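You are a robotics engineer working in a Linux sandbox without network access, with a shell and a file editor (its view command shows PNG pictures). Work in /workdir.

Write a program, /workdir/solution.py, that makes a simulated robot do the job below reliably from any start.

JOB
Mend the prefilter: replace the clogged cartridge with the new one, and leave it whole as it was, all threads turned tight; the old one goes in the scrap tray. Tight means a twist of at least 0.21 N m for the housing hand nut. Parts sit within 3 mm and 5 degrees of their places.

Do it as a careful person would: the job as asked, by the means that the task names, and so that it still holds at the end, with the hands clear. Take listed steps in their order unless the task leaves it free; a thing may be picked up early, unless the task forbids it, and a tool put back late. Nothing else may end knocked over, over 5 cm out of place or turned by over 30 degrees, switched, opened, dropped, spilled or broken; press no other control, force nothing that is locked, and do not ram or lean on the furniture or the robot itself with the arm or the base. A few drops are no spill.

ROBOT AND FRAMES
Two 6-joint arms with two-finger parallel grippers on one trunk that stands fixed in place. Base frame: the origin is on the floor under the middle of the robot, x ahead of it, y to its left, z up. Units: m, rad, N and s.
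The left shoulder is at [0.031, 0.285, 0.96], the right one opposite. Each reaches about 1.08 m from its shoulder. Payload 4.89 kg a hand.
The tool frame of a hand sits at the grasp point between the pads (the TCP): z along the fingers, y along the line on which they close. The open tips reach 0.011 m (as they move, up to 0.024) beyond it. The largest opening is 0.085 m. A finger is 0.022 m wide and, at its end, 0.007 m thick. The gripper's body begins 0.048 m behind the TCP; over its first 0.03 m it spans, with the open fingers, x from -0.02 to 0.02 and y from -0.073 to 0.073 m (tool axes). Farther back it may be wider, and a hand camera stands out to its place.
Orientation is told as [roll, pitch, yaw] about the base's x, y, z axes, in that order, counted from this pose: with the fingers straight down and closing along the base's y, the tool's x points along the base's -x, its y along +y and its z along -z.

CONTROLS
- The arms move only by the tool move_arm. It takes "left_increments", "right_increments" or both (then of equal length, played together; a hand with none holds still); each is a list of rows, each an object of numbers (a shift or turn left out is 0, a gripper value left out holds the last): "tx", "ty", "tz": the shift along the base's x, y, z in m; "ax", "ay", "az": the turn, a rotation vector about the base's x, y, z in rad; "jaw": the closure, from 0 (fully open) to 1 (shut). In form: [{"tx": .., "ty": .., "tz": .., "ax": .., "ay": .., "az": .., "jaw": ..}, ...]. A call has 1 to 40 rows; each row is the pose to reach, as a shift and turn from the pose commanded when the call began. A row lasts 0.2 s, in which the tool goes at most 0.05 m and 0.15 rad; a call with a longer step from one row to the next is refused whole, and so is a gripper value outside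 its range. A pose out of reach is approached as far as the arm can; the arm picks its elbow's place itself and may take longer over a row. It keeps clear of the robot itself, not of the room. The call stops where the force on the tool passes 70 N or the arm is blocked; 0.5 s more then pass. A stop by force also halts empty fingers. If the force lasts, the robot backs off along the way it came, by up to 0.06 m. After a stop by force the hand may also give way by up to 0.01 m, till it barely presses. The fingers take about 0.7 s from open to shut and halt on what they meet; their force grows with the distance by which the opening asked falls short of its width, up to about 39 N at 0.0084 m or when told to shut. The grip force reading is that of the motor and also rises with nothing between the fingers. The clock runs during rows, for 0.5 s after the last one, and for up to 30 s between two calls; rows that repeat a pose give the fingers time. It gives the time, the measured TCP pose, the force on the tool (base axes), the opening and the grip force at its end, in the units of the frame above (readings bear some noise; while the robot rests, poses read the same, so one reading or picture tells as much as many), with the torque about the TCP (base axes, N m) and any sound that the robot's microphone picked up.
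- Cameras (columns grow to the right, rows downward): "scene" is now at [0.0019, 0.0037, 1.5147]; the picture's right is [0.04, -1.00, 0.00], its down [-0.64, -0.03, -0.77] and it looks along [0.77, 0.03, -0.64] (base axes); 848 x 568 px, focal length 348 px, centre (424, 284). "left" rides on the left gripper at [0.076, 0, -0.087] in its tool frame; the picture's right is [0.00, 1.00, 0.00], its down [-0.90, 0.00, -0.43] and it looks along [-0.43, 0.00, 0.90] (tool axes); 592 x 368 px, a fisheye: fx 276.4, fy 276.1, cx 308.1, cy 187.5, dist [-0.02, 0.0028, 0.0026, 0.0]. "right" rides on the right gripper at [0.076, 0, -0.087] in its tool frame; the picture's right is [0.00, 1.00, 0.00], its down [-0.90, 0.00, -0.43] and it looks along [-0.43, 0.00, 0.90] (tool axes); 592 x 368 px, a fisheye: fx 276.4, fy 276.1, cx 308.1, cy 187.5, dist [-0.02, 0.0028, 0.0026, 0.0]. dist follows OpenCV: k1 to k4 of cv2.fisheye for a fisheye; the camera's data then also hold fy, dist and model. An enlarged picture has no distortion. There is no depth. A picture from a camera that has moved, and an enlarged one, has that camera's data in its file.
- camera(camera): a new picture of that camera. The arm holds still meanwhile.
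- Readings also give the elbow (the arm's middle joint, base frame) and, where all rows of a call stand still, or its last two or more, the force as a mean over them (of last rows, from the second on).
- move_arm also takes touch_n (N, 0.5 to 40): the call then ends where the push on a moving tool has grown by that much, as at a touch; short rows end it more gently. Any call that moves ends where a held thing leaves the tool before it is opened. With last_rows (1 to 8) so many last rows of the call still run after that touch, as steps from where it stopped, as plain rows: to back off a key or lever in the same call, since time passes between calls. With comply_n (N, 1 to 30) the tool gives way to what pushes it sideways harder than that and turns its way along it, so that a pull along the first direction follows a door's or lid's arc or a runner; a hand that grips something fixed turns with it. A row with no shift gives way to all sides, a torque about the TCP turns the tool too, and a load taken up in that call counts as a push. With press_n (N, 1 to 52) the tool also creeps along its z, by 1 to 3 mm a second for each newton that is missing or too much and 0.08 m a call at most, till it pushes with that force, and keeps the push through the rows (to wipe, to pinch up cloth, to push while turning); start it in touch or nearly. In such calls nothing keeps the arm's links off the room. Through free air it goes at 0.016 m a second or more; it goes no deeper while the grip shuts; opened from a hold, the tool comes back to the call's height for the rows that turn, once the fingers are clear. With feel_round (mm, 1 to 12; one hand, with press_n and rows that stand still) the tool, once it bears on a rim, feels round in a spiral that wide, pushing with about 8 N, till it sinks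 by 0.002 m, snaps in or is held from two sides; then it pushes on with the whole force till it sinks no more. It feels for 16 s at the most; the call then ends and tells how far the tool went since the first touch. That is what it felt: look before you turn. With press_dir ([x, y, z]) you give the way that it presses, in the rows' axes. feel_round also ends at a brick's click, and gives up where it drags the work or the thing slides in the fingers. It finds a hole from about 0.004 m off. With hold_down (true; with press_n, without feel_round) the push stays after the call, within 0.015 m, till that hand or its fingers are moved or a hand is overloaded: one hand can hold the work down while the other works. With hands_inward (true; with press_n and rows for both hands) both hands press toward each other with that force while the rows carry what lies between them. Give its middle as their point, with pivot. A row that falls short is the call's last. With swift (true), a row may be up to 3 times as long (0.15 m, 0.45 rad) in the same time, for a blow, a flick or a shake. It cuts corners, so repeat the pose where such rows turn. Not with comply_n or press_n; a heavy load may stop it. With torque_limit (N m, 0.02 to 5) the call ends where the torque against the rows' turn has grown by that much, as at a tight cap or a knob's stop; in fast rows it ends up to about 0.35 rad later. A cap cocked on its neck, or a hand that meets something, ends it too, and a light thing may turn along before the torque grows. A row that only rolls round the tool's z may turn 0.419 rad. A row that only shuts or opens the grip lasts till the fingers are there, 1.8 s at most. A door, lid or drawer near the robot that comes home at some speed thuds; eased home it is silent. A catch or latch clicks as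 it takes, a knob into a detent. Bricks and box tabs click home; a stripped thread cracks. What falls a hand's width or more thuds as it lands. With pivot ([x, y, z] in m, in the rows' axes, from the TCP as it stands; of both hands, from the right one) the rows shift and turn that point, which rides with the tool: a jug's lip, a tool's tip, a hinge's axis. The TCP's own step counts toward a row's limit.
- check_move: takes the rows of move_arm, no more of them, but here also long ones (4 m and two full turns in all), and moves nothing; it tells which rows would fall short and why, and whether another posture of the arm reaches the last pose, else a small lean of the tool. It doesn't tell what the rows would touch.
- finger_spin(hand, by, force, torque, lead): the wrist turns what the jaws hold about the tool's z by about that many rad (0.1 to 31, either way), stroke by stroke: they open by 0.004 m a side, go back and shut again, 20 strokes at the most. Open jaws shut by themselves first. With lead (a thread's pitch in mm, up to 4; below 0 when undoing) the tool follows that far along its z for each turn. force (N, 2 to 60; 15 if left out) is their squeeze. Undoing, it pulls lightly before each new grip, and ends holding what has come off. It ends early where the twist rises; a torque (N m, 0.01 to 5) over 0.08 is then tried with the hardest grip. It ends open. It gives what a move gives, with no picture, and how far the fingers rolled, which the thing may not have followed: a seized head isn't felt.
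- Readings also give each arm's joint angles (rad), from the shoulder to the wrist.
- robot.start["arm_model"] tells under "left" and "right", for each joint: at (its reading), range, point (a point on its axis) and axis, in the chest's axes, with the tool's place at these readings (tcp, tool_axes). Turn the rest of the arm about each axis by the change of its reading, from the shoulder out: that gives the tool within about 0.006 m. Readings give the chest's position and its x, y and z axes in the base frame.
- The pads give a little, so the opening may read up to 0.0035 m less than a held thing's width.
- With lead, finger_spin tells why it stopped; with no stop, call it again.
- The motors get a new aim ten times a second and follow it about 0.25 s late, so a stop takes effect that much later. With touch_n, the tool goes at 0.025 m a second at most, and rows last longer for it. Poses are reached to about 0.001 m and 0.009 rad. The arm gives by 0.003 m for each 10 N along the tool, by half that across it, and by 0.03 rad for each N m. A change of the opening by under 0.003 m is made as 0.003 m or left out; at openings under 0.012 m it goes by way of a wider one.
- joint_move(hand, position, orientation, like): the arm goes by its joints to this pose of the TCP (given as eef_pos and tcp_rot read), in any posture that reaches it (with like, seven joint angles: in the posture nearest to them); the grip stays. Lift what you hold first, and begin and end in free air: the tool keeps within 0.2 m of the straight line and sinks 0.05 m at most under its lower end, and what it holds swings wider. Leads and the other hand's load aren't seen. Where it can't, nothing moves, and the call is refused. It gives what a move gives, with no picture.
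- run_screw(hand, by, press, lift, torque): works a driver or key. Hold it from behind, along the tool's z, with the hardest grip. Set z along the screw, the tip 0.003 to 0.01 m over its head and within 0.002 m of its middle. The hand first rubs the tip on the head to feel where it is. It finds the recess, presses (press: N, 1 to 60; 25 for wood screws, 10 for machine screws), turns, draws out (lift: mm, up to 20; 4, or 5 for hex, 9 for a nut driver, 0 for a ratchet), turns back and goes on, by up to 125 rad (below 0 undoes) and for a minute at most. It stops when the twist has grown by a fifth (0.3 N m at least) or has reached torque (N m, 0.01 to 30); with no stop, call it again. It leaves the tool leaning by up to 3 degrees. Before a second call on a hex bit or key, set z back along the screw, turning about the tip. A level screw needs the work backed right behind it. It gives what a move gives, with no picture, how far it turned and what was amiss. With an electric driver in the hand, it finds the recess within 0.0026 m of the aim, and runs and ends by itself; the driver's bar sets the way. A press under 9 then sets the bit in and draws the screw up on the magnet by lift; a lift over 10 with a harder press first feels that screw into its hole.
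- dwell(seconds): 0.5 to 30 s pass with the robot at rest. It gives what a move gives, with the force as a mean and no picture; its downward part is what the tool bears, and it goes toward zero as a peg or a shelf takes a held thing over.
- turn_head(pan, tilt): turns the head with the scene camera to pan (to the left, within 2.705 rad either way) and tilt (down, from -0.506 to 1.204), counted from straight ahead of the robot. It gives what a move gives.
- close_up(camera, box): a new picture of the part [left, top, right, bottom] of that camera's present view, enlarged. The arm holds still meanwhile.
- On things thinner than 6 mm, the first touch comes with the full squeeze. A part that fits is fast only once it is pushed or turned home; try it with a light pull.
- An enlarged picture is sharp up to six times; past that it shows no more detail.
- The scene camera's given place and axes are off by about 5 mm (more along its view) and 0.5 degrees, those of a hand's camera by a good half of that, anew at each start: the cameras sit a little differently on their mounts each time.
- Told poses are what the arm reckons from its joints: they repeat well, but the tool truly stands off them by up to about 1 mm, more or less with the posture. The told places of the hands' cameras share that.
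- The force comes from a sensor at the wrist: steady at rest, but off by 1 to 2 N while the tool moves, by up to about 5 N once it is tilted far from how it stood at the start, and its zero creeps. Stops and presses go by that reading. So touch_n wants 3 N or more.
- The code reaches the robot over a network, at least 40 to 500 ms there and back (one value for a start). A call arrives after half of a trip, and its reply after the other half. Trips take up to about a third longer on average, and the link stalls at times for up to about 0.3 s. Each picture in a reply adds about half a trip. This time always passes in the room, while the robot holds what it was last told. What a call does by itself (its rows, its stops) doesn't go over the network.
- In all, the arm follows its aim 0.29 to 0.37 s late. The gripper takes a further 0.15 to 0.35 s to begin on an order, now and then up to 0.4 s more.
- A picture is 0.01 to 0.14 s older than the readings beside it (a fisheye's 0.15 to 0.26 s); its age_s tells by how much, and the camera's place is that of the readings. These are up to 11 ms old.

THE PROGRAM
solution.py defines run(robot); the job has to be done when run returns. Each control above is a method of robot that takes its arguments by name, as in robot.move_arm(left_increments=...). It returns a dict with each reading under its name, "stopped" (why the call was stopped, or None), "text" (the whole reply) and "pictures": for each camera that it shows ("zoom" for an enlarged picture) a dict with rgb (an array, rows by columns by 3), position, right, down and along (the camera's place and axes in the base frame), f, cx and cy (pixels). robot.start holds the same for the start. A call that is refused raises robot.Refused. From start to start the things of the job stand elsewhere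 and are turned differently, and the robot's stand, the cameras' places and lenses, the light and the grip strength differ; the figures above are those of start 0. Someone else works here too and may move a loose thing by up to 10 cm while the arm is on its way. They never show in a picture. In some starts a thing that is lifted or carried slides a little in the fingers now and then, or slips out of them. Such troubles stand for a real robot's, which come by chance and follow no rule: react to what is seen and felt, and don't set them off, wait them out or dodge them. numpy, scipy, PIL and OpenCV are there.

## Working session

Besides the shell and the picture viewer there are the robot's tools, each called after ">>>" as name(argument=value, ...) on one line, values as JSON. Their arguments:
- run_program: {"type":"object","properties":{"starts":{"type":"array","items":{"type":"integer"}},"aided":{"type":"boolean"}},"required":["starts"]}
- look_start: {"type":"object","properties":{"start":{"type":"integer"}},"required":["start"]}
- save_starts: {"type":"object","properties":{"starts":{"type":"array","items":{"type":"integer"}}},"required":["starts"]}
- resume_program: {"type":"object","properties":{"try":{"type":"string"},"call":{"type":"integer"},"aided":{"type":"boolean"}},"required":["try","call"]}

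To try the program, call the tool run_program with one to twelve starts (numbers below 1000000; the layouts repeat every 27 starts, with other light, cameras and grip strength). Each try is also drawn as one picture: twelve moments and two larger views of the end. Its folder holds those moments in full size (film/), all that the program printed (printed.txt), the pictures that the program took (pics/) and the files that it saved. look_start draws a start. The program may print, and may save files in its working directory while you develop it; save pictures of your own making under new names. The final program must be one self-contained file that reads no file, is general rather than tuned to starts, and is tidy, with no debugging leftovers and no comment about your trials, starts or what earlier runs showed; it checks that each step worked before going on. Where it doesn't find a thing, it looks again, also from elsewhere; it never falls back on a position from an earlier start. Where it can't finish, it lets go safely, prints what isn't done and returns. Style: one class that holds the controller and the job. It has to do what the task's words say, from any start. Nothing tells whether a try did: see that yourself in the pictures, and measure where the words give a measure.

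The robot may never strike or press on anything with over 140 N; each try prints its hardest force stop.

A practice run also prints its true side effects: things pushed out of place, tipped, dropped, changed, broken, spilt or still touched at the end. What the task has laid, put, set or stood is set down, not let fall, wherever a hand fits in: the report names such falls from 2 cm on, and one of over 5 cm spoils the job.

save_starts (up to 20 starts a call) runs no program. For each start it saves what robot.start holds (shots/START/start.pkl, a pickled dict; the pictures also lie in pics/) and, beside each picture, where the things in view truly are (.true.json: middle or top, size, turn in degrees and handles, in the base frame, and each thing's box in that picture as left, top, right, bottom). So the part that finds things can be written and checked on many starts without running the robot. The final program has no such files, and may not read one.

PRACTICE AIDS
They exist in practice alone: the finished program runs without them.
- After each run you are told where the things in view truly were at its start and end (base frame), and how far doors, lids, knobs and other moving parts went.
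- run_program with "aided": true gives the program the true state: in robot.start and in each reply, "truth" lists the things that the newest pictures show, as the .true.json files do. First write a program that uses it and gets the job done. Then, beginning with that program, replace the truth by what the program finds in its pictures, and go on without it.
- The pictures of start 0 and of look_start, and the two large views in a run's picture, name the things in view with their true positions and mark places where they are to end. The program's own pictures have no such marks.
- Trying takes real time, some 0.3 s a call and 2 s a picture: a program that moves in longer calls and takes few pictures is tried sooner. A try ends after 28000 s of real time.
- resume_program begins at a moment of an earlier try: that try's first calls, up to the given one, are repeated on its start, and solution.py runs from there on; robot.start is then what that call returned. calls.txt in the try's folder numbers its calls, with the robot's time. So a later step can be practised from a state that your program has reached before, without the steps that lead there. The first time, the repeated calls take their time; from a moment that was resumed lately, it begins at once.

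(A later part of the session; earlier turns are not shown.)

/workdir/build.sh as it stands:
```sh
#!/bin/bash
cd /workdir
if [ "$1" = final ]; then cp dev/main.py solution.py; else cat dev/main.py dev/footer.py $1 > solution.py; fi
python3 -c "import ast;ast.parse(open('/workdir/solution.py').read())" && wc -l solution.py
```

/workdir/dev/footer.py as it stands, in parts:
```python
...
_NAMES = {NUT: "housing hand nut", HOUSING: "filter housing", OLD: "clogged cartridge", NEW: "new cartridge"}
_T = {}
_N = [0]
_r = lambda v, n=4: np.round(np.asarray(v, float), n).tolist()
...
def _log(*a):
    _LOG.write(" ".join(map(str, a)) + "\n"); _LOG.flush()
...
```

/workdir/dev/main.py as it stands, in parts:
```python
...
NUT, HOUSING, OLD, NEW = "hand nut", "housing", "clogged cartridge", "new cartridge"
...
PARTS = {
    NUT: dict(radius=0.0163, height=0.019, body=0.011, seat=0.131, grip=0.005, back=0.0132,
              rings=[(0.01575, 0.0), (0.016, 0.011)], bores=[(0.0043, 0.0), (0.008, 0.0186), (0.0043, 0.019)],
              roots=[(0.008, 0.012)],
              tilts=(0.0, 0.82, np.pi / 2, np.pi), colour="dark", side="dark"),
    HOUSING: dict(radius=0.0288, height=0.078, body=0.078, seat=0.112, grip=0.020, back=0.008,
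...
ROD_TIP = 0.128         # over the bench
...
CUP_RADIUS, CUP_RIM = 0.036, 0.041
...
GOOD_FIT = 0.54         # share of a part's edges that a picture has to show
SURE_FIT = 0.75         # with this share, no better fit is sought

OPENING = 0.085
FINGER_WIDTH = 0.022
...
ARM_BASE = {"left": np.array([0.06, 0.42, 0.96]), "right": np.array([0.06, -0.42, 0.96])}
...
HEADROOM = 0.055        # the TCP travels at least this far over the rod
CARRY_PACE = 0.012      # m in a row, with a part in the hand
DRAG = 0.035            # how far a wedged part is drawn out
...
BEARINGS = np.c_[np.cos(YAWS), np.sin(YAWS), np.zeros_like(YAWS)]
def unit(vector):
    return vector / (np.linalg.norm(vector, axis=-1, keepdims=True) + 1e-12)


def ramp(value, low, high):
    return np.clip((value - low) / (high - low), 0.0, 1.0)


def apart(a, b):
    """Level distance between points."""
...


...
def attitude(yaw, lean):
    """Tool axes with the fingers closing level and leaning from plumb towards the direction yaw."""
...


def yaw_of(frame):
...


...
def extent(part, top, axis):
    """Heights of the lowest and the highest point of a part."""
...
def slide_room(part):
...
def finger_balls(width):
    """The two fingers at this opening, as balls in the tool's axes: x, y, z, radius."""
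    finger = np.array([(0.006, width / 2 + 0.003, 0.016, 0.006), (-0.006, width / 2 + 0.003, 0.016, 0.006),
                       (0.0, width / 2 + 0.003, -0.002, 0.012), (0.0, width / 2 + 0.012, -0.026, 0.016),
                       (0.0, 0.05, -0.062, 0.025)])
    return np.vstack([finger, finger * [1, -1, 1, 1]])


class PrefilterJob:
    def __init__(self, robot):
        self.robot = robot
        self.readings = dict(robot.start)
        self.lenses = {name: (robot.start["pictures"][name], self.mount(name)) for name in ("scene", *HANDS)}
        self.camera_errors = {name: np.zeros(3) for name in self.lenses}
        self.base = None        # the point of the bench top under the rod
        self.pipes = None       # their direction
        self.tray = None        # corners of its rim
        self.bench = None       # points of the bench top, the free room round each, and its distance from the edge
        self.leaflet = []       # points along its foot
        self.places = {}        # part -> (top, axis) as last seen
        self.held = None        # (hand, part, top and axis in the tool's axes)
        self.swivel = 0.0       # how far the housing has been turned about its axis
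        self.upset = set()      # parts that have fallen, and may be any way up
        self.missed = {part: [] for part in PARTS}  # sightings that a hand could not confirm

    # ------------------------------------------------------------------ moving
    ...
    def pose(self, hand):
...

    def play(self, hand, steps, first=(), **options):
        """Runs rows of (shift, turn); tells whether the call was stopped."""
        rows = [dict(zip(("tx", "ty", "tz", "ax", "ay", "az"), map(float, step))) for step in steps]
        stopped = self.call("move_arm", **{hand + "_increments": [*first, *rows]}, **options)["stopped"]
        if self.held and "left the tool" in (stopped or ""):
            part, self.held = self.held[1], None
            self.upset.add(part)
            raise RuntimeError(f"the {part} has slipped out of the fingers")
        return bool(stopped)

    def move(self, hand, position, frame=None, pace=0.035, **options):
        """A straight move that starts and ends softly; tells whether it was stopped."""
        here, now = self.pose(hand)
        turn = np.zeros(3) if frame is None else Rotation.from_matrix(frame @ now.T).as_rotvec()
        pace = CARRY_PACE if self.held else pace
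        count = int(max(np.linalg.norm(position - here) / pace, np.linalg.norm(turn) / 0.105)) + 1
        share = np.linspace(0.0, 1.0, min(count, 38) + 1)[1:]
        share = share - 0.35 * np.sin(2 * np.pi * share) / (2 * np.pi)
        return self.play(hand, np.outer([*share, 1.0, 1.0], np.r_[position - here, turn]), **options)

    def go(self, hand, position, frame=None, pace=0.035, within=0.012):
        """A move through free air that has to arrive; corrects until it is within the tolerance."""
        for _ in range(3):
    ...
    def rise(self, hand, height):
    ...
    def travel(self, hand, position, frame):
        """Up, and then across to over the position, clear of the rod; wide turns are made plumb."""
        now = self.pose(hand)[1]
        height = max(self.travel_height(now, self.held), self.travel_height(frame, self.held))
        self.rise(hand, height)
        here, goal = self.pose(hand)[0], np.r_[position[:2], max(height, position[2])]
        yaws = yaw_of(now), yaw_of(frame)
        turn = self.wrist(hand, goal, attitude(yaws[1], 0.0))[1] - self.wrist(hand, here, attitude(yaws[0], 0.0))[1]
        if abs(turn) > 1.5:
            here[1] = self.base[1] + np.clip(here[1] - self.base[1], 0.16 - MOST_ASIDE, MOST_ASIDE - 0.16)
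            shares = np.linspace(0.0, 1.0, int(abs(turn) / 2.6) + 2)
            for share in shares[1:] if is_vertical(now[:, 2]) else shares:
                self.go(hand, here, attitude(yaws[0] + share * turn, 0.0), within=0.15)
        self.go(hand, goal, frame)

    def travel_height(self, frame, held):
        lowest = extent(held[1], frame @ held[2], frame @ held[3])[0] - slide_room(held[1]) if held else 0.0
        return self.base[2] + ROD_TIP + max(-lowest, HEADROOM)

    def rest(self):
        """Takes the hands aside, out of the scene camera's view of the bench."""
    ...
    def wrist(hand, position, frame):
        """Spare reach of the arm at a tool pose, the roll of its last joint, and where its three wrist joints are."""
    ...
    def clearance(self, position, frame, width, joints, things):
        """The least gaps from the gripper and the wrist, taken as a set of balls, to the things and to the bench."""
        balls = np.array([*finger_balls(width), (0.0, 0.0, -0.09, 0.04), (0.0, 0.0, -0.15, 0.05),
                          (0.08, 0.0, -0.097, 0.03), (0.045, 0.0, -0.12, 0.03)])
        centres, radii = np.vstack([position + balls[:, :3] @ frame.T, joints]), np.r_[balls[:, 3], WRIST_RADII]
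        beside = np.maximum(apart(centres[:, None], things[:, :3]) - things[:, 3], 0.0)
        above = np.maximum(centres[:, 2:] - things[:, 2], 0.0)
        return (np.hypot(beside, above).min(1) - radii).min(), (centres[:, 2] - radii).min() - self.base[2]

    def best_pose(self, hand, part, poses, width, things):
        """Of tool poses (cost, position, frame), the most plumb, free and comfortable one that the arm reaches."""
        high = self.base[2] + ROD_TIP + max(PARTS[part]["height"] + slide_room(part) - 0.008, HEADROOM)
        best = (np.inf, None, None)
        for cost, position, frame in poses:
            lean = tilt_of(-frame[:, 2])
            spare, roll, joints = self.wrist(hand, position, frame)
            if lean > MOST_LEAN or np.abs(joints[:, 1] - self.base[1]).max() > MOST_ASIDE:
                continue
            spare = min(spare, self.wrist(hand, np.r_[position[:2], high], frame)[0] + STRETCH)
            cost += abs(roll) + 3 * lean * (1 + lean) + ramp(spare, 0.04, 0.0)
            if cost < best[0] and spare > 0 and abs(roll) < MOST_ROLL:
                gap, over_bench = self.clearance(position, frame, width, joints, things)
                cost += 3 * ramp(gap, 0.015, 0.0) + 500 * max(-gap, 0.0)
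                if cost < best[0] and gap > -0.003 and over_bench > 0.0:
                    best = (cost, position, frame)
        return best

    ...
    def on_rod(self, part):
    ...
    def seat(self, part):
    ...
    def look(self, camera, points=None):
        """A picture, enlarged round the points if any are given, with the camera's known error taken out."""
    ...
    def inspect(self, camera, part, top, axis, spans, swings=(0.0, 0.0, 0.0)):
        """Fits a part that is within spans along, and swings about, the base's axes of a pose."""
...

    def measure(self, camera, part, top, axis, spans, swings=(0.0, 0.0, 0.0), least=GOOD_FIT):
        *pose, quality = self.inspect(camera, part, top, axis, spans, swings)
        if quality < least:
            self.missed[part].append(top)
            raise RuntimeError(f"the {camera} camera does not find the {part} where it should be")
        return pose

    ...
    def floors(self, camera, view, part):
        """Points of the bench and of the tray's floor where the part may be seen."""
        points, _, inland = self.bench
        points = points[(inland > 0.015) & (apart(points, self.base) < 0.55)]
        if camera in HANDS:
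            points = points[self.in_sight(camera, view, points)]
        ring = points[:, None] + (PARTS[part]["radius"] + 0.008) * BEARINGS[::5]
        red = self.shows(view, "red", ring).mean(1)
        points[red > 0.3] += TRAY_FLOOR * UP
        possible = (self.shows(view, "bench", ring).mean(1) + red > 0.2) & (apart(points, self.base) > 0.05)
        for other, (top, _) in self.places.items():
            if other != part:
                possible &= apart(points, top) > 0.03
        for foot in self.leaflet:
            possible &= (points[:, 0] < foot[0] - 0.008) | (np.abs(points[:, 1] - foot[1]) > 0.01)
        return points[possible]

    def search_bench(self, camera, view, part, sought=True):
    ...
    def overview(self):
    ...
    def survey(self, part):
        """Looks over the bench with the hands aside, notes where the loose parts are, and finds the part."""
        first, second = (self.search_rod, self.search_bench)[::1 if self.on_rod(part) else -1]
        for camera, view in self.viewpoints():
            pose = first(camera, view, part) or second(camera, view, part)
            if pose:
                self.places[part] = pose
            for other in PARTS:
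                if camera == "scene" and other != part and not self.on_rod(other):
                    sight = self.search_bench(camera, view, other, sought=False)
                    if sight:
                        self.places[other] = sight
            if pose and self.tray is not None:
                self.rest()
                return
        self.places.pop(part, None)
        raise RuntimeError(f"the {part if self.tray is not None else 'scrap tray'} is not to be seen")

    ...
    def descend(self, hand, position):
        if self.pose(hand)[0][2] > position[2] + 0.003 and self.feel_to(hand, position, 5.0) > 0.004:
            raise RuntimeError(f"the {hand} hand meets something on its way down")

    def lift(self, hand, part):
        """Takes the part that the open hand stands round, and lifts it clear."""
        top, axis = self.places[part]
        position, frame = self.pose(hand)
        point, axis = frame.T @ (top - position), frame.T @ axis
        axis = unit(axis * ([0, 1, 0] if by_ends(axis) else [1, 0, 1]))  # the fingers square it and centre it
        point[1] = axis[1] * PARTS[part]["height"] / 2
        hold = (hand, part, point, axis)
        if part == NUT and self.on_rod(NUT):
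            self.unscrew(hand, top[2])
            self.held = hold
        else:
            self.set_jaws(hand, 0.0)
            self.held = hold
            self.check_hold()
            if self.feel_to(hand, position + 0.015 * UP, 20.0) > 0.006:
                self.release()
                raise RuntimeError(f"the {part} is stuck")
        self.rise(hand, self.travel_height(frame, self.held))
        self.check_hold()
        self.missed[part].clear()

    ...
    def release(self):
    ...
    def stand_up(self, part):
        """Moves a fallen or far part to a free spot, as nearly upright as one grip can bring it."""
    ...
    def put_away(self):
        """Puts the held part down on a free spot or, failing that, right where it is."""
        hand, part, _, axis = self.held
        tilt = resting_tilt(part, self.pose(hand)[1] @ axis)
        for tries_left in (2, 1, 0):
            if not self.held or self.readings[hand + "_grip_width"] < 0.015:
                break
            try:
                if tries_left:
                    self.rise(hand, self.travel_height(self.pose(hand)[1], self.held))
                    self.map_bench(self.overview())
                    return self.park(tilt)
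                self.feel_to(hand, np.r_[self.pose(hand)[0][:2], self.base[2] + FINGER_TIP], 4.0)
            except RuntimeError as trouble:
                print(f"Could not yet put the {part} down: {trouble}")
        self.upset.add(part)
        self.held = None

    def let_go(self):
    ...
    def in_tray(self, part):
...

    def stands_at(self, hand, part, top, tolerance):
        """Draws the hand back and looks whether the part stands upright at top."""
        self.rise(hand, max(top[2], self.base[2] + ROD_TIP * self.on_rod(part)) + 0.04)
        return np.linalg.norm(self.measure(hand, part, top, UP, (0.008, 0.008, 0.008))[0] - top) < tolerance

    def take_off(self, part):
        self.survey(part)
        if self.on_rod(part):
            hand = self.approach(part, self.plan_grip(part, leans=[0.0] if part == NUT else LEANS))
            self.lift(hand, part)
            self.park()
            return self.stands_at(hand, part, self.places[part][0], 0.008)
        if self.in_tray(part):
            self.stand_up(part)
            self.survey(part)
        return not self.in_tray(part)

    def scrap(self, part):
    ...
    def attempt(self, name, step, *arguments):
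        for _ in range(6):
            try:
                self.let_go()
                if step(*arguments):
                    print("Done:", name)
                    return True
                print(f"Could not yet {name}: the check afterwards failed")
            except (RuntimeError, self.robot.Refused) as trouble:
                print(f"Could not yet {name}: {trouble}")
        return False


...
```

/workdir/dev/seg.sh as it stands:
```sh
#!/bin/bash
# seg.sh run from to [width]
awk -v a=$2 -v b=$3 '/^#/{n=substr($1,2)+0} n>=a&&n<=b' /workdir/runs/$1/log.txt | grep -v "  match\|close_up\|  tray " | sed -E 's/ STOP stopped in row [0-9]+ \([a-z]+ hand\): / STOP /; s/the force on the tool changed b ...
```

View /workdir/v/hand.png

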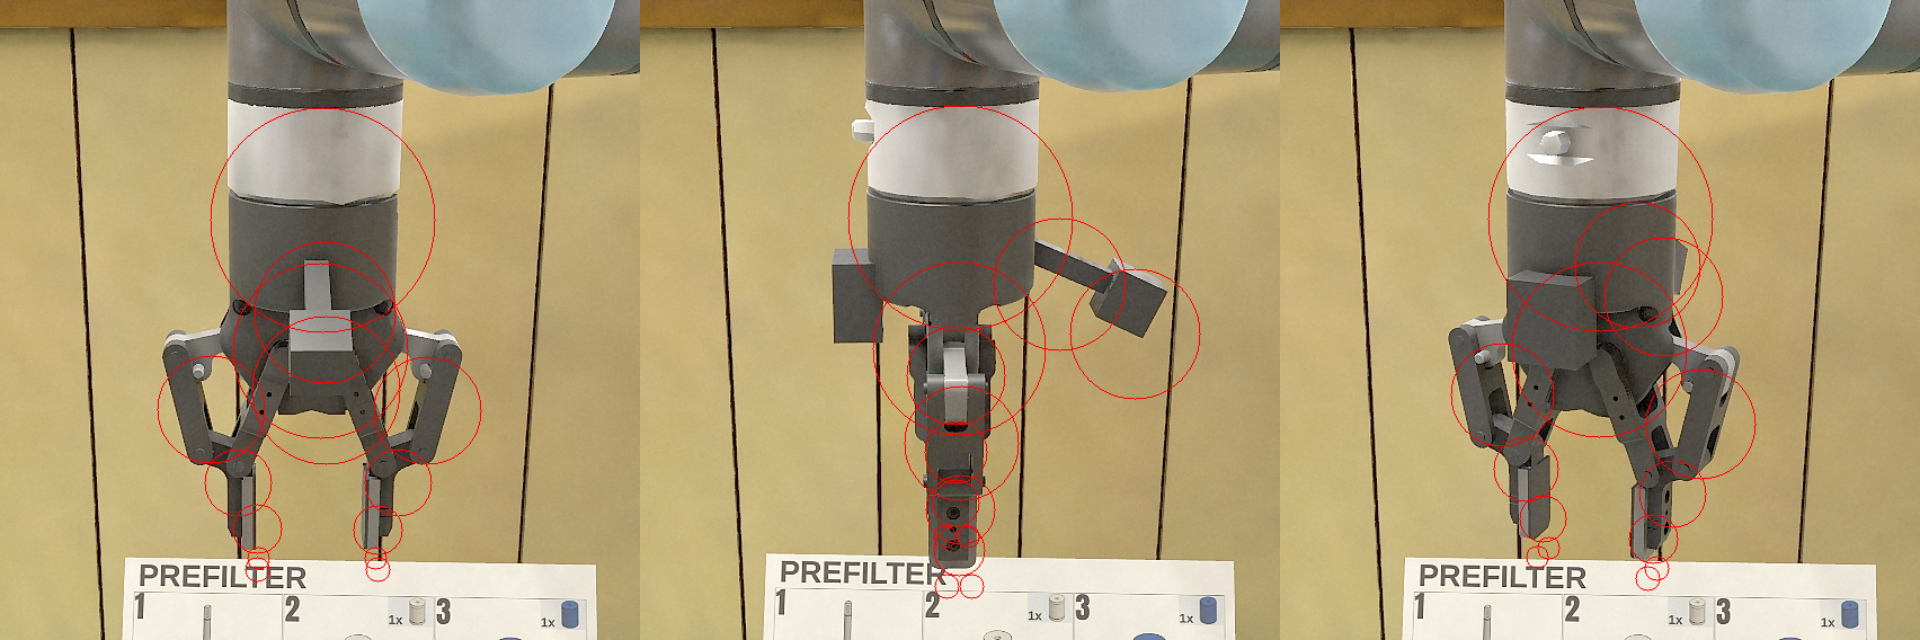

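```bash
cd /workdir && dev/seg.sh 046_start46 376 381 170;  dev/seg.sh 046_start46 394 399 170; ls runs/046_start46/film; grep -h -B1 "meets something" runs/0[0-4]*/log.txt | grep "^#" | cut -c1-140 | head -30
```

```text
#376 945.3 hover>travel>go R p[0.9069,-0.0737,0.9226] r[0.007,-0.075,-0.204] F[-0.2,-0.1,-0.1] Tz-0.01 w0.0504
#377 951.5 hover>descend>feel_to R p[0.9068,-0.0733,0.7992] r[0.007,-0.075,-0.204] F[0.1,-0.8,0.0] Tz0.01 w0.0504
     fit hand nut [0.906, -0.0724, 0.7592] axis [0.0, 0.0] q 0.82 moved [-2.0, 0.9, 0.2] ERR [0.0, -0.4, 0.2] tilt 0
#379 954.7 stand_up>approach>go R p[0.9047,-0.072,0.7993] r[0.0,-0.085,-0.213] F[0.5,-0.2,-0.4] Tz-0.01 w0.0504
#380 957.1 approach>descend>feel_to R p[0.9057,-0.072,0.774] r[0.0,-0.085,-0.211] F[-0.7,-0.2,0.0] Tz0.0 w0.0504 STOP touch
trouble the right hand meets something on its way down
#381 959.8 travel>rise>go R p[0.9047,-0.0718,0.9236] r[0.0,-0.085,-0.213] F[0.1,-0.2,-0.9] Tz-0.02 w0.0504
#394 991.1 hover>travel>go R p[0.9071,-0.0732,0.923] r[0.004,-0.079,-0.204] F[-0.5,-0.1,-0.6] Tz-0.01 w0.0504
#395 997.4 hover>descend>feel_to R p[0.907,-0.0735,0.7998] r[0.004,-0.079,-0.204] F[0.1,-0.2,0.0] Tz0.0 w0.0504
     fit hand nut [0.9061, -0.0724, 0.7593] axis [0.0, 0.0] q 0.81 moved [-2.0, 0.9, 0.3] ERR [0.1, -0.4, 0.3] tilt 0
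#397 1000.5 stand_up>approach>go R p[0.9052,-0.0717,0.7993] r[-0.006,-0.08,-0.213] F[0.3,-0.5,-0.7] Tz0.0 w0.0504
#398 1002.9 approach>descend>feel_to R p[0.905,-0.0717,0.7737] r[-0.006,-0.08,-0.213] F[-0.1,-0.5,0.1] Tz0.0 w0.0504 STOP touch
trouble the right hand meets something on its way down
#399 1005.6 travel>rise>go R p[0.9052,-0.0718,0.9222] r[-0.006,-0.08,-0.213] F[-0.4,-0.2,-0.6] Tz-0.02 w0.0504
00_0s.png
01_34s.png
02_75s.png
03_116s.png
04_168s.png
05_244s.png
06_315s.png
07_442s.png
08_608s.png
09_749s.png
10_879s.png
11_1010s.png
#221 460.8 approach>descend>feel_to R p[0.8369,-0.2373,0.7796] r[0.014,-0.796,0.096] F[-0.8,-0.4,2.9] Tz0.0 w0.076 STOP stopped in row 5 (ri
#244 525.1 approach>descend>feel_to R p[0.8369,-0.2373,0.7798] r[0.004,-0.802,0.105] F[-0.4,-0.4,3.3] Tz-0.02 w0.076 STOP stopped in row 5 (
#267 592.9 approach>descend>feel_to R p[0.8372,-0.237,0.7799] r[0.007,-0.805,0.101] F[-0.5,-0.4,2.7] Tz-0.02 w0.076 STOP stopped in row 5 (r
#290 658.3 approach>descend>feel_to R p[0.8372,-0.2366,0.7802] r[0.002,-0.799,0.107] F[-1.0,-0.5,3.4] Tz-0.03 w0.076 STOP stopped in row 5 (
#176 372.5 approach>descend>feel_to L p[0.8174,0.1676,0.7892] r[0.002,0.001,-1.538] F[-0.1,-0.1,1.7] Tz-0.03 w0.0611 STOP stopped in row 3 (
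#204 428.6 approach>descend>feel_to L p[0.8175,0.1678,0.7886] r[0.007,0.002,-1.538] F[0.3,-0.4,2.0] Tz0.01 w0.0611 STOP stopped in row 3 (le
#232 485.9 approach>descend>feel_to L p[0.8173,0.168,0.7891] r[0.002,-0.002,-1.539] F[-0.2,0.0,1.6] Tz-0.01 w0.0611 STOP stopped in row 3 (l
#260 544.8 approach>descend>feel_to L p[0.8172,0.1678,0.789] r[0.003,0.002,-1.545] F[0.0,0.1,1.8] Tz0.01 w0.0617 STOP stopped in row 3 (left
#104 229.4 carry>descend>feel_to L p[0.7248,0.1602,0.8363] r[0.0,-0.011,-0.218] F[-0.2,-0.1,0.0] Tz0.0 w0.0563 STOP stopped in row 8 (left h
#108 240.3 carry>descend>feel_to L p[0.7241,0.1594,0.8362] r[-0.002,-0.002,-0.21] F[-0.6,0.1,1.0] Tz-0.01 w0.0563 STOP stopped in row 8 (lef
#112 251.3 carry>descend>feel_to L p[0.7249,0.1605,0.8361] r[-0.002,-0.002,-0.21] F[0.1,0.2,0.5] Tz-0.01 w0.0563 STOP stopped in row 8 (left
#90 201.8 hover>descend>feel_to R p[0.7892,-0.1153,0.8176] r[0.003,0.403,1.804] F[-0.3,0.2,0.4] Tz-0.02 w0.0512 STOP stopped in row 7 (right
#106 233.1 hover>descend>feel_to R p[0.7887,-0.1155,0.8175] r[0.005,0.396,1.805] F[-0.1,0.2,1.2] Tz-0.02 w0.0512 STOP stopped in row 7 (righ
#124 270.5 approach>descend>feel_to R p[0.7909,-0.1152,0.7943] r[-0.005,0.393,1.791] F[0.0,-0.4,0.7] Tz-0.03 w0.0512 STOP stopped in row 2 (
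#362 912.7 approach>descend>feel_to R p[0.9042,-0.071,0.773] r[0.004,-0.08,-0.209] F[0.0,0.2,-0.5] Tz-0.01 w0.0504 STOP stopped in row 3 (ri
#380 957.1 approach>descend>feel_to R p[0.9057,-0.072,0.774] r[0.0,-0.085,-0.211] F[-0.7,-0.2,0.0] Tz0.0 w0.0504 STOP stopped in row 3 (righ
#398 1002.9 approach>descend>feel_to R p[0.905,-0.0717,0.7737] r[-0.006,-0.08,-0.213] F[-0.1,-0.5,0.1] Tz0.0 w0.0504 STOP stopped in row 3 (
#119 252.9 approach>descend>feel_to R p[0.8365,-0.2252,0.7825] r[0.003,-0.253,-1.047] F[-1.0,0.4,2.3] Tz0.05 w0.0511 STOP stopped in row 3 (
#135 287.1 approach>descend>feel_to R p[0.8369,-0.2253,0.7828] r[0.005,-0.257,-1.044] F[-0.8,0.8,0.2] Tz0.04 w0.0511 STOP stopped in row 3 (
#151 322.5 approach>descend>feel_to R p[0.8366,-0.225,0.7811] r[0.002,-0.258,-1.046] F[0.2,0.7,0.3] Tz0.0 w0.0511 STOP stopped in row 3 (rig
#224 464.2 hover>descend>feel_to R p[0.8355,-0.2323,0.8236] r[-0.003,0.204,-1.185] F[-0.7,0.6,1.9] Tz0.0 w0.0376 STOP stopped in row 6 (righ
#256 514.0 hover>descend>feel_to R p[0.8349,-0.2318,0.8238] r[-0.002,0.201,-1.183] F[-0.5,0.4,1.1] Tz-0.01 w0.0376 STOP stopped in row 6 (ri
#266 596.7 hover>descend>feel_to L p[0.855,0.0047,0.8694] r[0.007,0.401,1.159] F[0.1,0.3,0.5] Tz-0.04 w0.0504 STOP stopped in row 4 (left ha
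#305 688.0 hover>descend>feel_to L p[0.855,0.0045,0.8692] r[0.007,0.4,1.157] F[0.8,0.3,0.8] Tz-0.08 w0.0504 STOP stopped in row 4 (left hand
```

```bash
cd /workdir && python3 - <<'E'
s=open('dev/main.py').read()
def rep(a,b):
    global s
    assert s.count(a)==1,(s.count(a),a)
    s=s.replace(a,b)
rep('''SURE_FIT = 0.75         # with this share, no better fit is sought
''','''SURE_FIT = 0.75         # with this share, no better fit is sought
ATTEMPTS = 10           # at each step
''')
rep('''CARRY_PACE = 0.012 ''','''DIP = 0.07              # the nut travels this much lower away from the rod, so that it has less far to fall
CARRY_PACE = 0.012 ''')
# hand model
rep('''                       (0.0, 0.05, -0.062, 0.025)])
    return np.vstack([finger, finger * [1, -1, 1, 1]])
''','''                       (0.0, width / 2 + 0.024, -0.03, 0.016), (0.0, 0.05, -0.062, 0.025)])
    return np.vstack([finger, finger * [1, -1, 1, 1]])


def hand_balls(width):
    """The fingers, the gripper's body, its camera and the camera's line of sight."""
    return np.array([*finger_balls(width),
                     (0.0, 0.0, -0.09, 0.04), (0.0, 0.0, -0.15, 0.05), (-0.04, 0.0, -0.105, 0.028),
                     (0.08, 0.0, -0.097, 0.033), (0.045, 0.0, -0.12, 0.03),
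                     (0.05, 0.0, -0.054, 0.005), (0.025, 0.0, -0.022, 0.005)])
''')
rep('''        balls = np.array([*finger_balls(width), (0.0, 0.0, -0.09, 0.04), (0.0, 0.0, -0.15, 0.05),
                          (0.08, 0.0, -0.097, 0.03), (0.045, 0.0, -0.12, 0.03)])
''','''        balls = hand_balls(width)
''')
# snags
rep('''        self.missed = {part: [] for part in PARTS}  # sightings that a hand could not confirm
''','''        self.snags = []         # tool poses that have not worked in the present step
        self.missed = {part: [] for part in PARTS}  # sightings that a hand could not confirm
''')
rep('''    def play(self, hand, steps, first=(), **options):''','''    def snag(self, hand, trouble):
        """Notes that the hand's pose has not worked, so that the next plan prefers another; gives the error."""
        self.snags.append(self.pose(hand))
        return RuntimeError(trouble)

    def play(self, hand, steps, first=(), **options):''')
rep('''            cost += abs(roll) + 3 * lean * (1 + lean) + ramp(spare, 0.04, 0.0)
''','''            cost += abs(roll) + 3 * lean * (1 + lean) + ramp(spare, 0.04, 0.0)
            cost += sum(4 * ramp(np.linalg.norm(frame - axes), 0.8, 0.3)
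                        for place, axes in self.snags if apart(place, position) < 0.02)
''')
rep('''    def measure(self, camera, part, top, axis, spans, swings=(0.0, 0.0, 0.0), least=GOOD_FIT):
        *pose, quality = self.inspect(camera, part, top, axis, spans, swings)''','''    def measure(self, hand, part, top, axis, spans, swings=(0.0, 0.0, 0.0), least=GOOD_FIT):
        *pose, quality = self.inspect(hand, part, top, axis, spans, swings)''')
rep('''raise RuntimeError(f"the {camera} camera does not find''','''raise self.snag(hand, f"the {hand} camera does not find''')
rep('''raise RuntimeError(f"the {hand} hand meets something''','''raise self.snag(hand, f"the {hand} hand meets something''')
rep('''raise RuntimeError(f"the {part} is stuck")''','''raise self.snag(hand, f"the {part} is stuck")''')
rep('''        for _ in range(6):
            try:
                self.let_go()''','''        self.snags.clear()
        for _ in range(ATTEMPTS):
            try:
                self.let_go()''')
# low carry, reachable turn
rep('''        now = self.pose(hand)[1]
        height = max(self.travel_height(now, self.held), self.travel_height(frame, self.held))
        self.rise(hand, height)
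        here, goal = self.pose(hand)[0], np.r_[position[:2], max(height, position[2])]
        yaws = yaw_of(now), yaw_of(frame)
        turn = self.wrist(hand, goal, attitude(yaws[1], 0.0))[1] - self.wrist(hand, here, attitude(yaws[0], 0.0))[1]
        if abs(turn) > 1.5:
''','''        here, now = self.pose(hand)
        heights = max(self.travel_height(now), self.travel_height(frame)) - self.dips(here, position)
        self.rise(hand, heights[0])
        here, goal = self.pose(hand)[0], np.r_[position[:2], max(heights[1], position[2])]
        yaws = yaw_of(now), yaw_of(frame)
        spare, roll, _ = self.wrist(hand, here, attitude(yaws[0], 0.0))
        turn = self.wrist(hand, goal, attitude(yaws[1], 0.0))[1] - roll
        if abs(turn) > 1.5:
            here += 1.3 * min(spare, 0.0) * unit((here - ARM_BASE[hand]) * [1, 1, 0])
''')
rep('''    def travel_height(self, frame, held):
        lowest = extent(held[1], frame @ held[2], frame @ held[3])[0] - slide_room(held[1]) if held else 0.0
        return self.base[2] + ROD_TIP + max(-lowest, HEADROOM)
''','''    def travel_height(self, frame):
        held = self.held
        lowest = extent(held[1], frame @ held[2], frame @ held[3])[0] - slide_room(held[1]) if held else 0.0
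        return self.base[2] + ROD_TIP + max(-lowest, HEADROOM)

    def dips(self, start, end):
        """How far the two ends of a way lie under the travel height: the nut's way slopes down from the rod."""
        distances = apart(np.array([start, end]), self.base)
        sloping = self.held and self.held[1] == NUT and distances.min() < 0.012
        return DIP * ramp(distances, 0.012, 0.125) if sloping else np.zeros(2)
''')
rep('''        self.rise(hand, self.travel_height(frame, self.held))
''','''        self.rise(hand, self.travel_height(frame) - self.dips(position, self.base)[0])
''')
rep("self.travel_height(self.pose(hand)[1], self.held)","self.travel_height(self.pose(hand)[1])")
# nut on the housing
rep('''        """Points of the bench and of the tray's floor where the part may be seen."""''','''        """Points of the bench, of the tray's floor and of the housing's top where the part may be seen."""''')
rep('''        return points[possible]
''','''        lid = self.seat(HOUSING) + np.vstack([radius * BEARINGS for radius in (0.017, 0.02, 0.023, 0.026)])
        return np.vstack([points[possible], lid]) if part == NUT and self.on_rod(HOUSING) else points[possible]
''')
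rep('''        first, second = (self.search_rod, self.search_bench)[::1 if self.on_rod(part) else -1]
''','''        rod_first = self.on_rod(part) and not self.missed[part]
        first, second = (self.search_rod, self.search_bench)[::1 if rod_first else -1]
''')
rep('''        if self.in_tray(part):
            self.stand_up(part)
            self.survey(part)
        return not self.in_tray(part)
''','''        if self.in_the_way(part):
            self.stand_up(part)
            self.survey(part)
        return not self.in_the_way(part)
''')
rep('''    def stands_at(self''','''    def in_the_way(self, part):
        return self.in_tray(part) or apart(self.places[part][0], self.base) < CUP_RADIUS + 0.005

    def stands_at(self''')
open('dev/main.py','w').write(s)
E
awk 'length>120' dev/main.py; wc -l dev/main.py; grep -n "travel_height" dev/*.py | grep -v main; sed -n 1,60p dev/t_seq.py
```

```text
1251 dev/main.py
import sys; sys.path[:0]=['/workdir/dev','/workdir']
from t_off import *
def go(i):
    j,o,c=setup(i); out=[i]
    for part,leans in ((NUT,[0.]),(HOUSING,LEANS)):
        p=j.plan_grip(part,leans=leans); out.append(d(p))
        spot=j.free_spot(p[0],part)[0]; j.places[part]=(spot+rest_height(part,0)*UP,UP)
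        # shrink room round the parked part
        pts,room,inl=j.bench; j.bench=(pts,np.minimum(room,np.maximum(apart(pts,spot)-PARTS[part]['radius'],0)),inl)
        out.append(np.round(spot-j.base,2)[:2].tolist())
    fl=j.tray.mean(0)+(TRAY_FLOOR-TRAY_RIM)*UP+rest_height(OLD,0)*UP
    out.append(d(j.plan_grip(OLD,fl))); j.places[OLD]=(fl,UP)
    for part,leans in ((NEW,LEANS),(HOUSING,LEANS),(NUT,[0.])):
        out.append(d(j.plan_grip(part,j.seat(part),leans=leans))); j.places[part]=(j.seat(part),UP)
    return out
for i in range(int(sys.argv[1]),27,2): print(*go(i),flush=True)
```

```bash
cd /workdir && head -12 dev/t_off.py | cut -c1-160; (timeout 500 python3 dev/t_seq.py 0 > /tmp/s0.txt 2>&1 & timeout 500 python3 dev/t_seq.py 1 > /tmp/s1.txt 2>&1; wait); cat /tmp/s0.txt /tmp/s1.txt | sort -n | cut -c1-170; grep -c None /tmp/s0.txt /tmp/s1.txt
```

```text
import sys; sys.path[:0]=['/workdir/dev','/workdir']
from main import *
from col import load
import time,main; main.GOOD_FIT=0.25
class Fake:
    def __init__(s,st): s.start=st
    def camera(s,camera): return dict(pictures={camera:s.start['pictures'][camera]})
    def close_up(s,camera,box):
        v=s.start['pictures'][camera]; l,t,r,b=box; k=min(848/(r-l),568/(b-t))
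        im=cv2.resize(v['rgb'][t:b,l:r],None,fx=k,fy=k,interpolation=cv2.INTER_CUBIC)
        return dict(pictures={'zoom':dict(v,rgb=im,f=v['f']*k,cx=(v['cx']-l)*k,cy=(v['cy']-t)*k)})
def d(p):
0 ('r', 0.31, -0.0) [0.02, -0.25] ('r', 0.31, 0.08) [0.04, -0.34] ('l', -0.31, 0.08) ('r', 0.1, 0.08) ('r', -0.1, 0.08) ('r', -0.0, -0.0)
1 ('r', 0.31, -0.0) [0.03, -0.14] ('r', 0.31, -0.0) [0.02, -0.27] ('l', -0.42, -0.0) ('r', 0.52, -0.0) ('r', -0.0, -0.0) ('r', 0.21, -0.0)
2 ('l', -0.21, -0.0) [0.04, 0.36] ('l', -0.21, -0.0) [-0.06, 0.14] ('l', -0.21, 0.08) ('r', 0.21, 0.26) ('l', -0.1, -0.0) ('l', 0.21, -0.0)
3 ('r', 0.31, -0.0) [0.01, -0.15] ('r', 0.31, 0.08) [0.01, -0.24] ('l', -0.42, 0.16) ('r', 0.21, -0.0) ('r', -0.0, 0.08) ('r', 0.1, -0.0)
4 ('r', 0.31, -0.0) [0.06, -0.12] ('r', 0.31, -0.0) [0.02, -0.29] ('l', -0.42, -0.0) ('r', -0.0, -0.0) ('r', -0.1, -0.0) ('r', 0.1, -0.0)
5 ('l', -0.21, -0.0) [-0.07, -0.09] ('l', -0.21, -0.0) [-0.08, 0.0] ('l', -0.21, -0.0) ('l', -0.1, -0.0) ('l', -0.31, -0.0) ('l', -0.31, -0.0)
6 ('r', 0.42, -0.0) [0.08, -0.11] ('r', 0.42, -0.0) [0.03, -0.19] ('l', -0.42, -0.0) ('r', 0.42, -0.0) ('r', 0.1, -0.0) ('r', 0.21, -0.0)
7 ('r', 0.31, -0.0) [0.02, -0.24] ('r', 0.31, -0.0) [0.12, -0.26] ('l', -0.42, -0.0) ('r', 0.1, -0.0) ('r', -0.0, -0.0) ('r', -0.0, -0.0)
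8 ('l', -0.31, -0.0) [0.05, 0.13] ('l', -0.31, -0.0) [-0.07, 0.12] ('l', -0.31, -0.0) ('l', -0.52, -0.0) ('l', -0.21, -0.0) ('l', -0.42, -0.0)
9 ('l', -0.31, -0.0) [0.04, 0.31] ('l', -0.31, 0.08) [0.04, 0.4] ('l', -0.31, 0.08) ('r', 0.21, 0.16) ('l', 0.21, 0.08) ('l', 0.1, -0.0)
10 ('r', 0.21, -0.0) [0.07, -0.14] ('r', 0.21, -0.0) [0.02, -0.23] ('r', 0.21, 0.08) ('r', 0.1, -0.0) ('r', -0.1, -0.0) ('r', -0.0, -0.0)
11 ('l', -0.31, -0.0) [0.09, 0.33] ('l', -0.31, -0.0) [0.02, 0.4] ('l', -0.31, -0.0) ('l', -0.52, -0.0) ('l', 0.21, -0.0) ('l', 0.1, -0.0)
12 ('r', 0.31, -0.0) [0.05, -0.13] ('r', 0.31, -0.0) [0.04, -0.3] ('l', -0.42, 0.08) ('r', -0.31, -0.0) ('r', -0.1, -0.0) ('r', 0.1, -0.0)
13 ('l', -0.21, -0.0) [0.02, 0.13] ('l', -0.21, -0.0) [-0.05, 0.11] ('l', -0.21, -0.0) ('l', -0.63, 0.08) ('l', -0.1, -0.0) ('l', -0.63, -0.0)
14 ('r', 0.21, -0.0) [0.07, -0.13] ('r', 0.21, -0.0) [0.04, -0.22] ('r', 0.21, 0.08) ('r', 0.1, -0.0) ('r', -0.1, -0.0) ('r', 0.1, -0.0)
15 ('r', 0.31, -0.0) [0.07, -0.23] ('r', 0.31, -0.0) [0.01, -0.31] ('l', -0.42, -0.0) ('r', 0.21, -0.0) ('r', -0.0, -0.0) ('r', 0.1, -0.0)
16 ('r', 0.31, -0.0) [0.05, -0.12] ('r', 0.31, -0.0) [0.06, -0.3] ('l', -0.42, 0.08) ('r', 0.1, -0.0) ('r', -0.1, -0.0) ('r', 0.1, -0.0)
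17 ('l', -0.31, -0.0) [0.03, 0.38] ('l', -0.31, 0.08) [-0.09, -0.07] ('l', -0.31, 0.08) ('r', 0.21, 0.26) ('l', -0.42, 0.08) ('l', 0.21, -0.0)
18 ('r', 0.31, -0.0) [0.02, -0.16] ('r', 0.31, 0.08) [0.04, -0.36] ('l', -0.42, 0.16) ('r', -0.0, -0.0) ('r', -0.21, 0.08) ('r', 0.1, -0.0)
19 ('r', 0.21, -0.0) [0.04, -0.26] ('r', 0.21, -0.0) [0.08, -0.35] ('r', 0.21, 0.08) ('r', -0.0, -0.0) ('r', -0.21, -0.0) ('r', -0.1, -0.0)
20 ('r', 0.31, -0.0) [0.0, -0.26] ('r', 0.31, 0.08) [0.04, -0.34] ('l', -0.42, 0.16) ('r', 0.1, -0.0) ('r', -0.1, 0.08) ('r', -0.0, -0.0)
21 ('l', -0.31, -0.0) [-0.0, 0.12] ('l', -0.31, 0.08) [0.03, 0.4] ('l', -0.31, 0.08) ('r', 0.1, 0.16) ('l', 0.21, 0.08) ('l', -0.63, -0.0)
22 ('r', 0.31, -0.0) [0.04, -0.14] ('r', 0.31, -0.0) [0.11, -0.2] ('l', -0.42, -0.0) ('r', 0.31, -0.0) ('r', -0.0, -0.0) ('r', 0.1, -0.0)
23 ('r', 0.31, -0.0) [0.03, -0.25] ('r', 0.31, 0.08) [0.02, -0.34] ('l', -0.42, 0.16) ('r', 0.1, -0.0) ('r', -0.1, 0.08) ('r', -0.0, -0.0)
24 ('r', 0.31, -0.0) [0.04, -0.24] ('r', 0.31, -0.0) [0.08, -0.32] ('l', -0.42, -0.0) ('r', 0.21, -0.0) ('r', -0.1, -0.0) ('r', -0.0, -0.0)
25 ('l', -0.31, -0.0) [0.0, 0.13] ('l', -0.31, 0.08) [-0.09, 0.11] ('l', -0.31, 0.08) ('l', -0.52, 0.08) ('l', -0.21, 0.08) ('l', -0.94, -0.0)
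26 ('r', 0.31, -0.0) [0.03, -0.15] ('r', 0.31, -0.0) [0.02, -0.35] ('l', -0.42, -0.0) ('r', 0.21, -0.0) ('r', -0.1, -0.0) ('r', 0.21, -0.0)
/tmp/s0.txt:0
/tmp/s1.txt:0
```

```bash
cd /workdir && cp dev/main.py dev/main_v13.py && cat > dev/x_nutdrop2.py <<'E'


def run(robot):
    job = PrefilterJob(robot)
    rng = np.random.default_rng(int(abs(robot.start["left_eef_pos"][0]) * 1e4 + abs(robot.start["right_eef_pos"][1]) * 1e7))
    left = {"out": 1, "back": 3}
    go = job.go
    def go2(hand, position, frame=None, pace=0.035, within=0.012):
        here = job.pose(hand)[0]
        a, b = apart(here, job.base), apart(position, job.base)
        kind = "out" if a < 0.012 and b > 0.05 else "back" if b < 0.012 and a > 0.05 else None
        if job.held and job.held[1] == NUT and kind and left[kind]:
            left[kind] -= 1
            r = min(rng.uniform(0.006, 0.1), max(a, b))
            s = (r - a) / (b - a)
            go(hand, here + s * (position - here), frame)
            at = job.pose(hand)[0] - job.base
            job.release(); job.upset.add(NUT)
            job.rest(); _T.pop(_NAMES[NUT], None); job.overview(); job.look(hand)
            t = _T.get(_NAMES[NUT])
            _log("TEST DROP hand nut row")
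            raise RuntimeError("DROP %s -> %s" % (_r(at * 1e3, 0), t and (_r((np.array(t["centre"]) - job.base) * 1e3, 0), t.get("tilt"))))
        return go(hand, position, frame, pace, within)
    job.go = go2
    survey, unseen = job.survey, [0]
    def survey2(part):
        if unseen[0] >= 2 and part == NUT:
            raise RuntimeError("skip")
        try:
            survey(part); unseen[0] = 0
        except RuntimeError:
            unseen[0] += 1; raise
    job.survey = survey2
    job.run()
def print(*a):
    _log(*a)
    s = " ".join(a)
    if not s.startswith("Done") and not s.endswith("skip"): _b.print("#%d" % _N[0], (s[14:19] + s[s.index(":"):] if s.startswith("Could") else s)[:130].replace(".0", ""))
E
./build.sh dev/x_nutdrop2.py
```

```text
1352 solution.py
```

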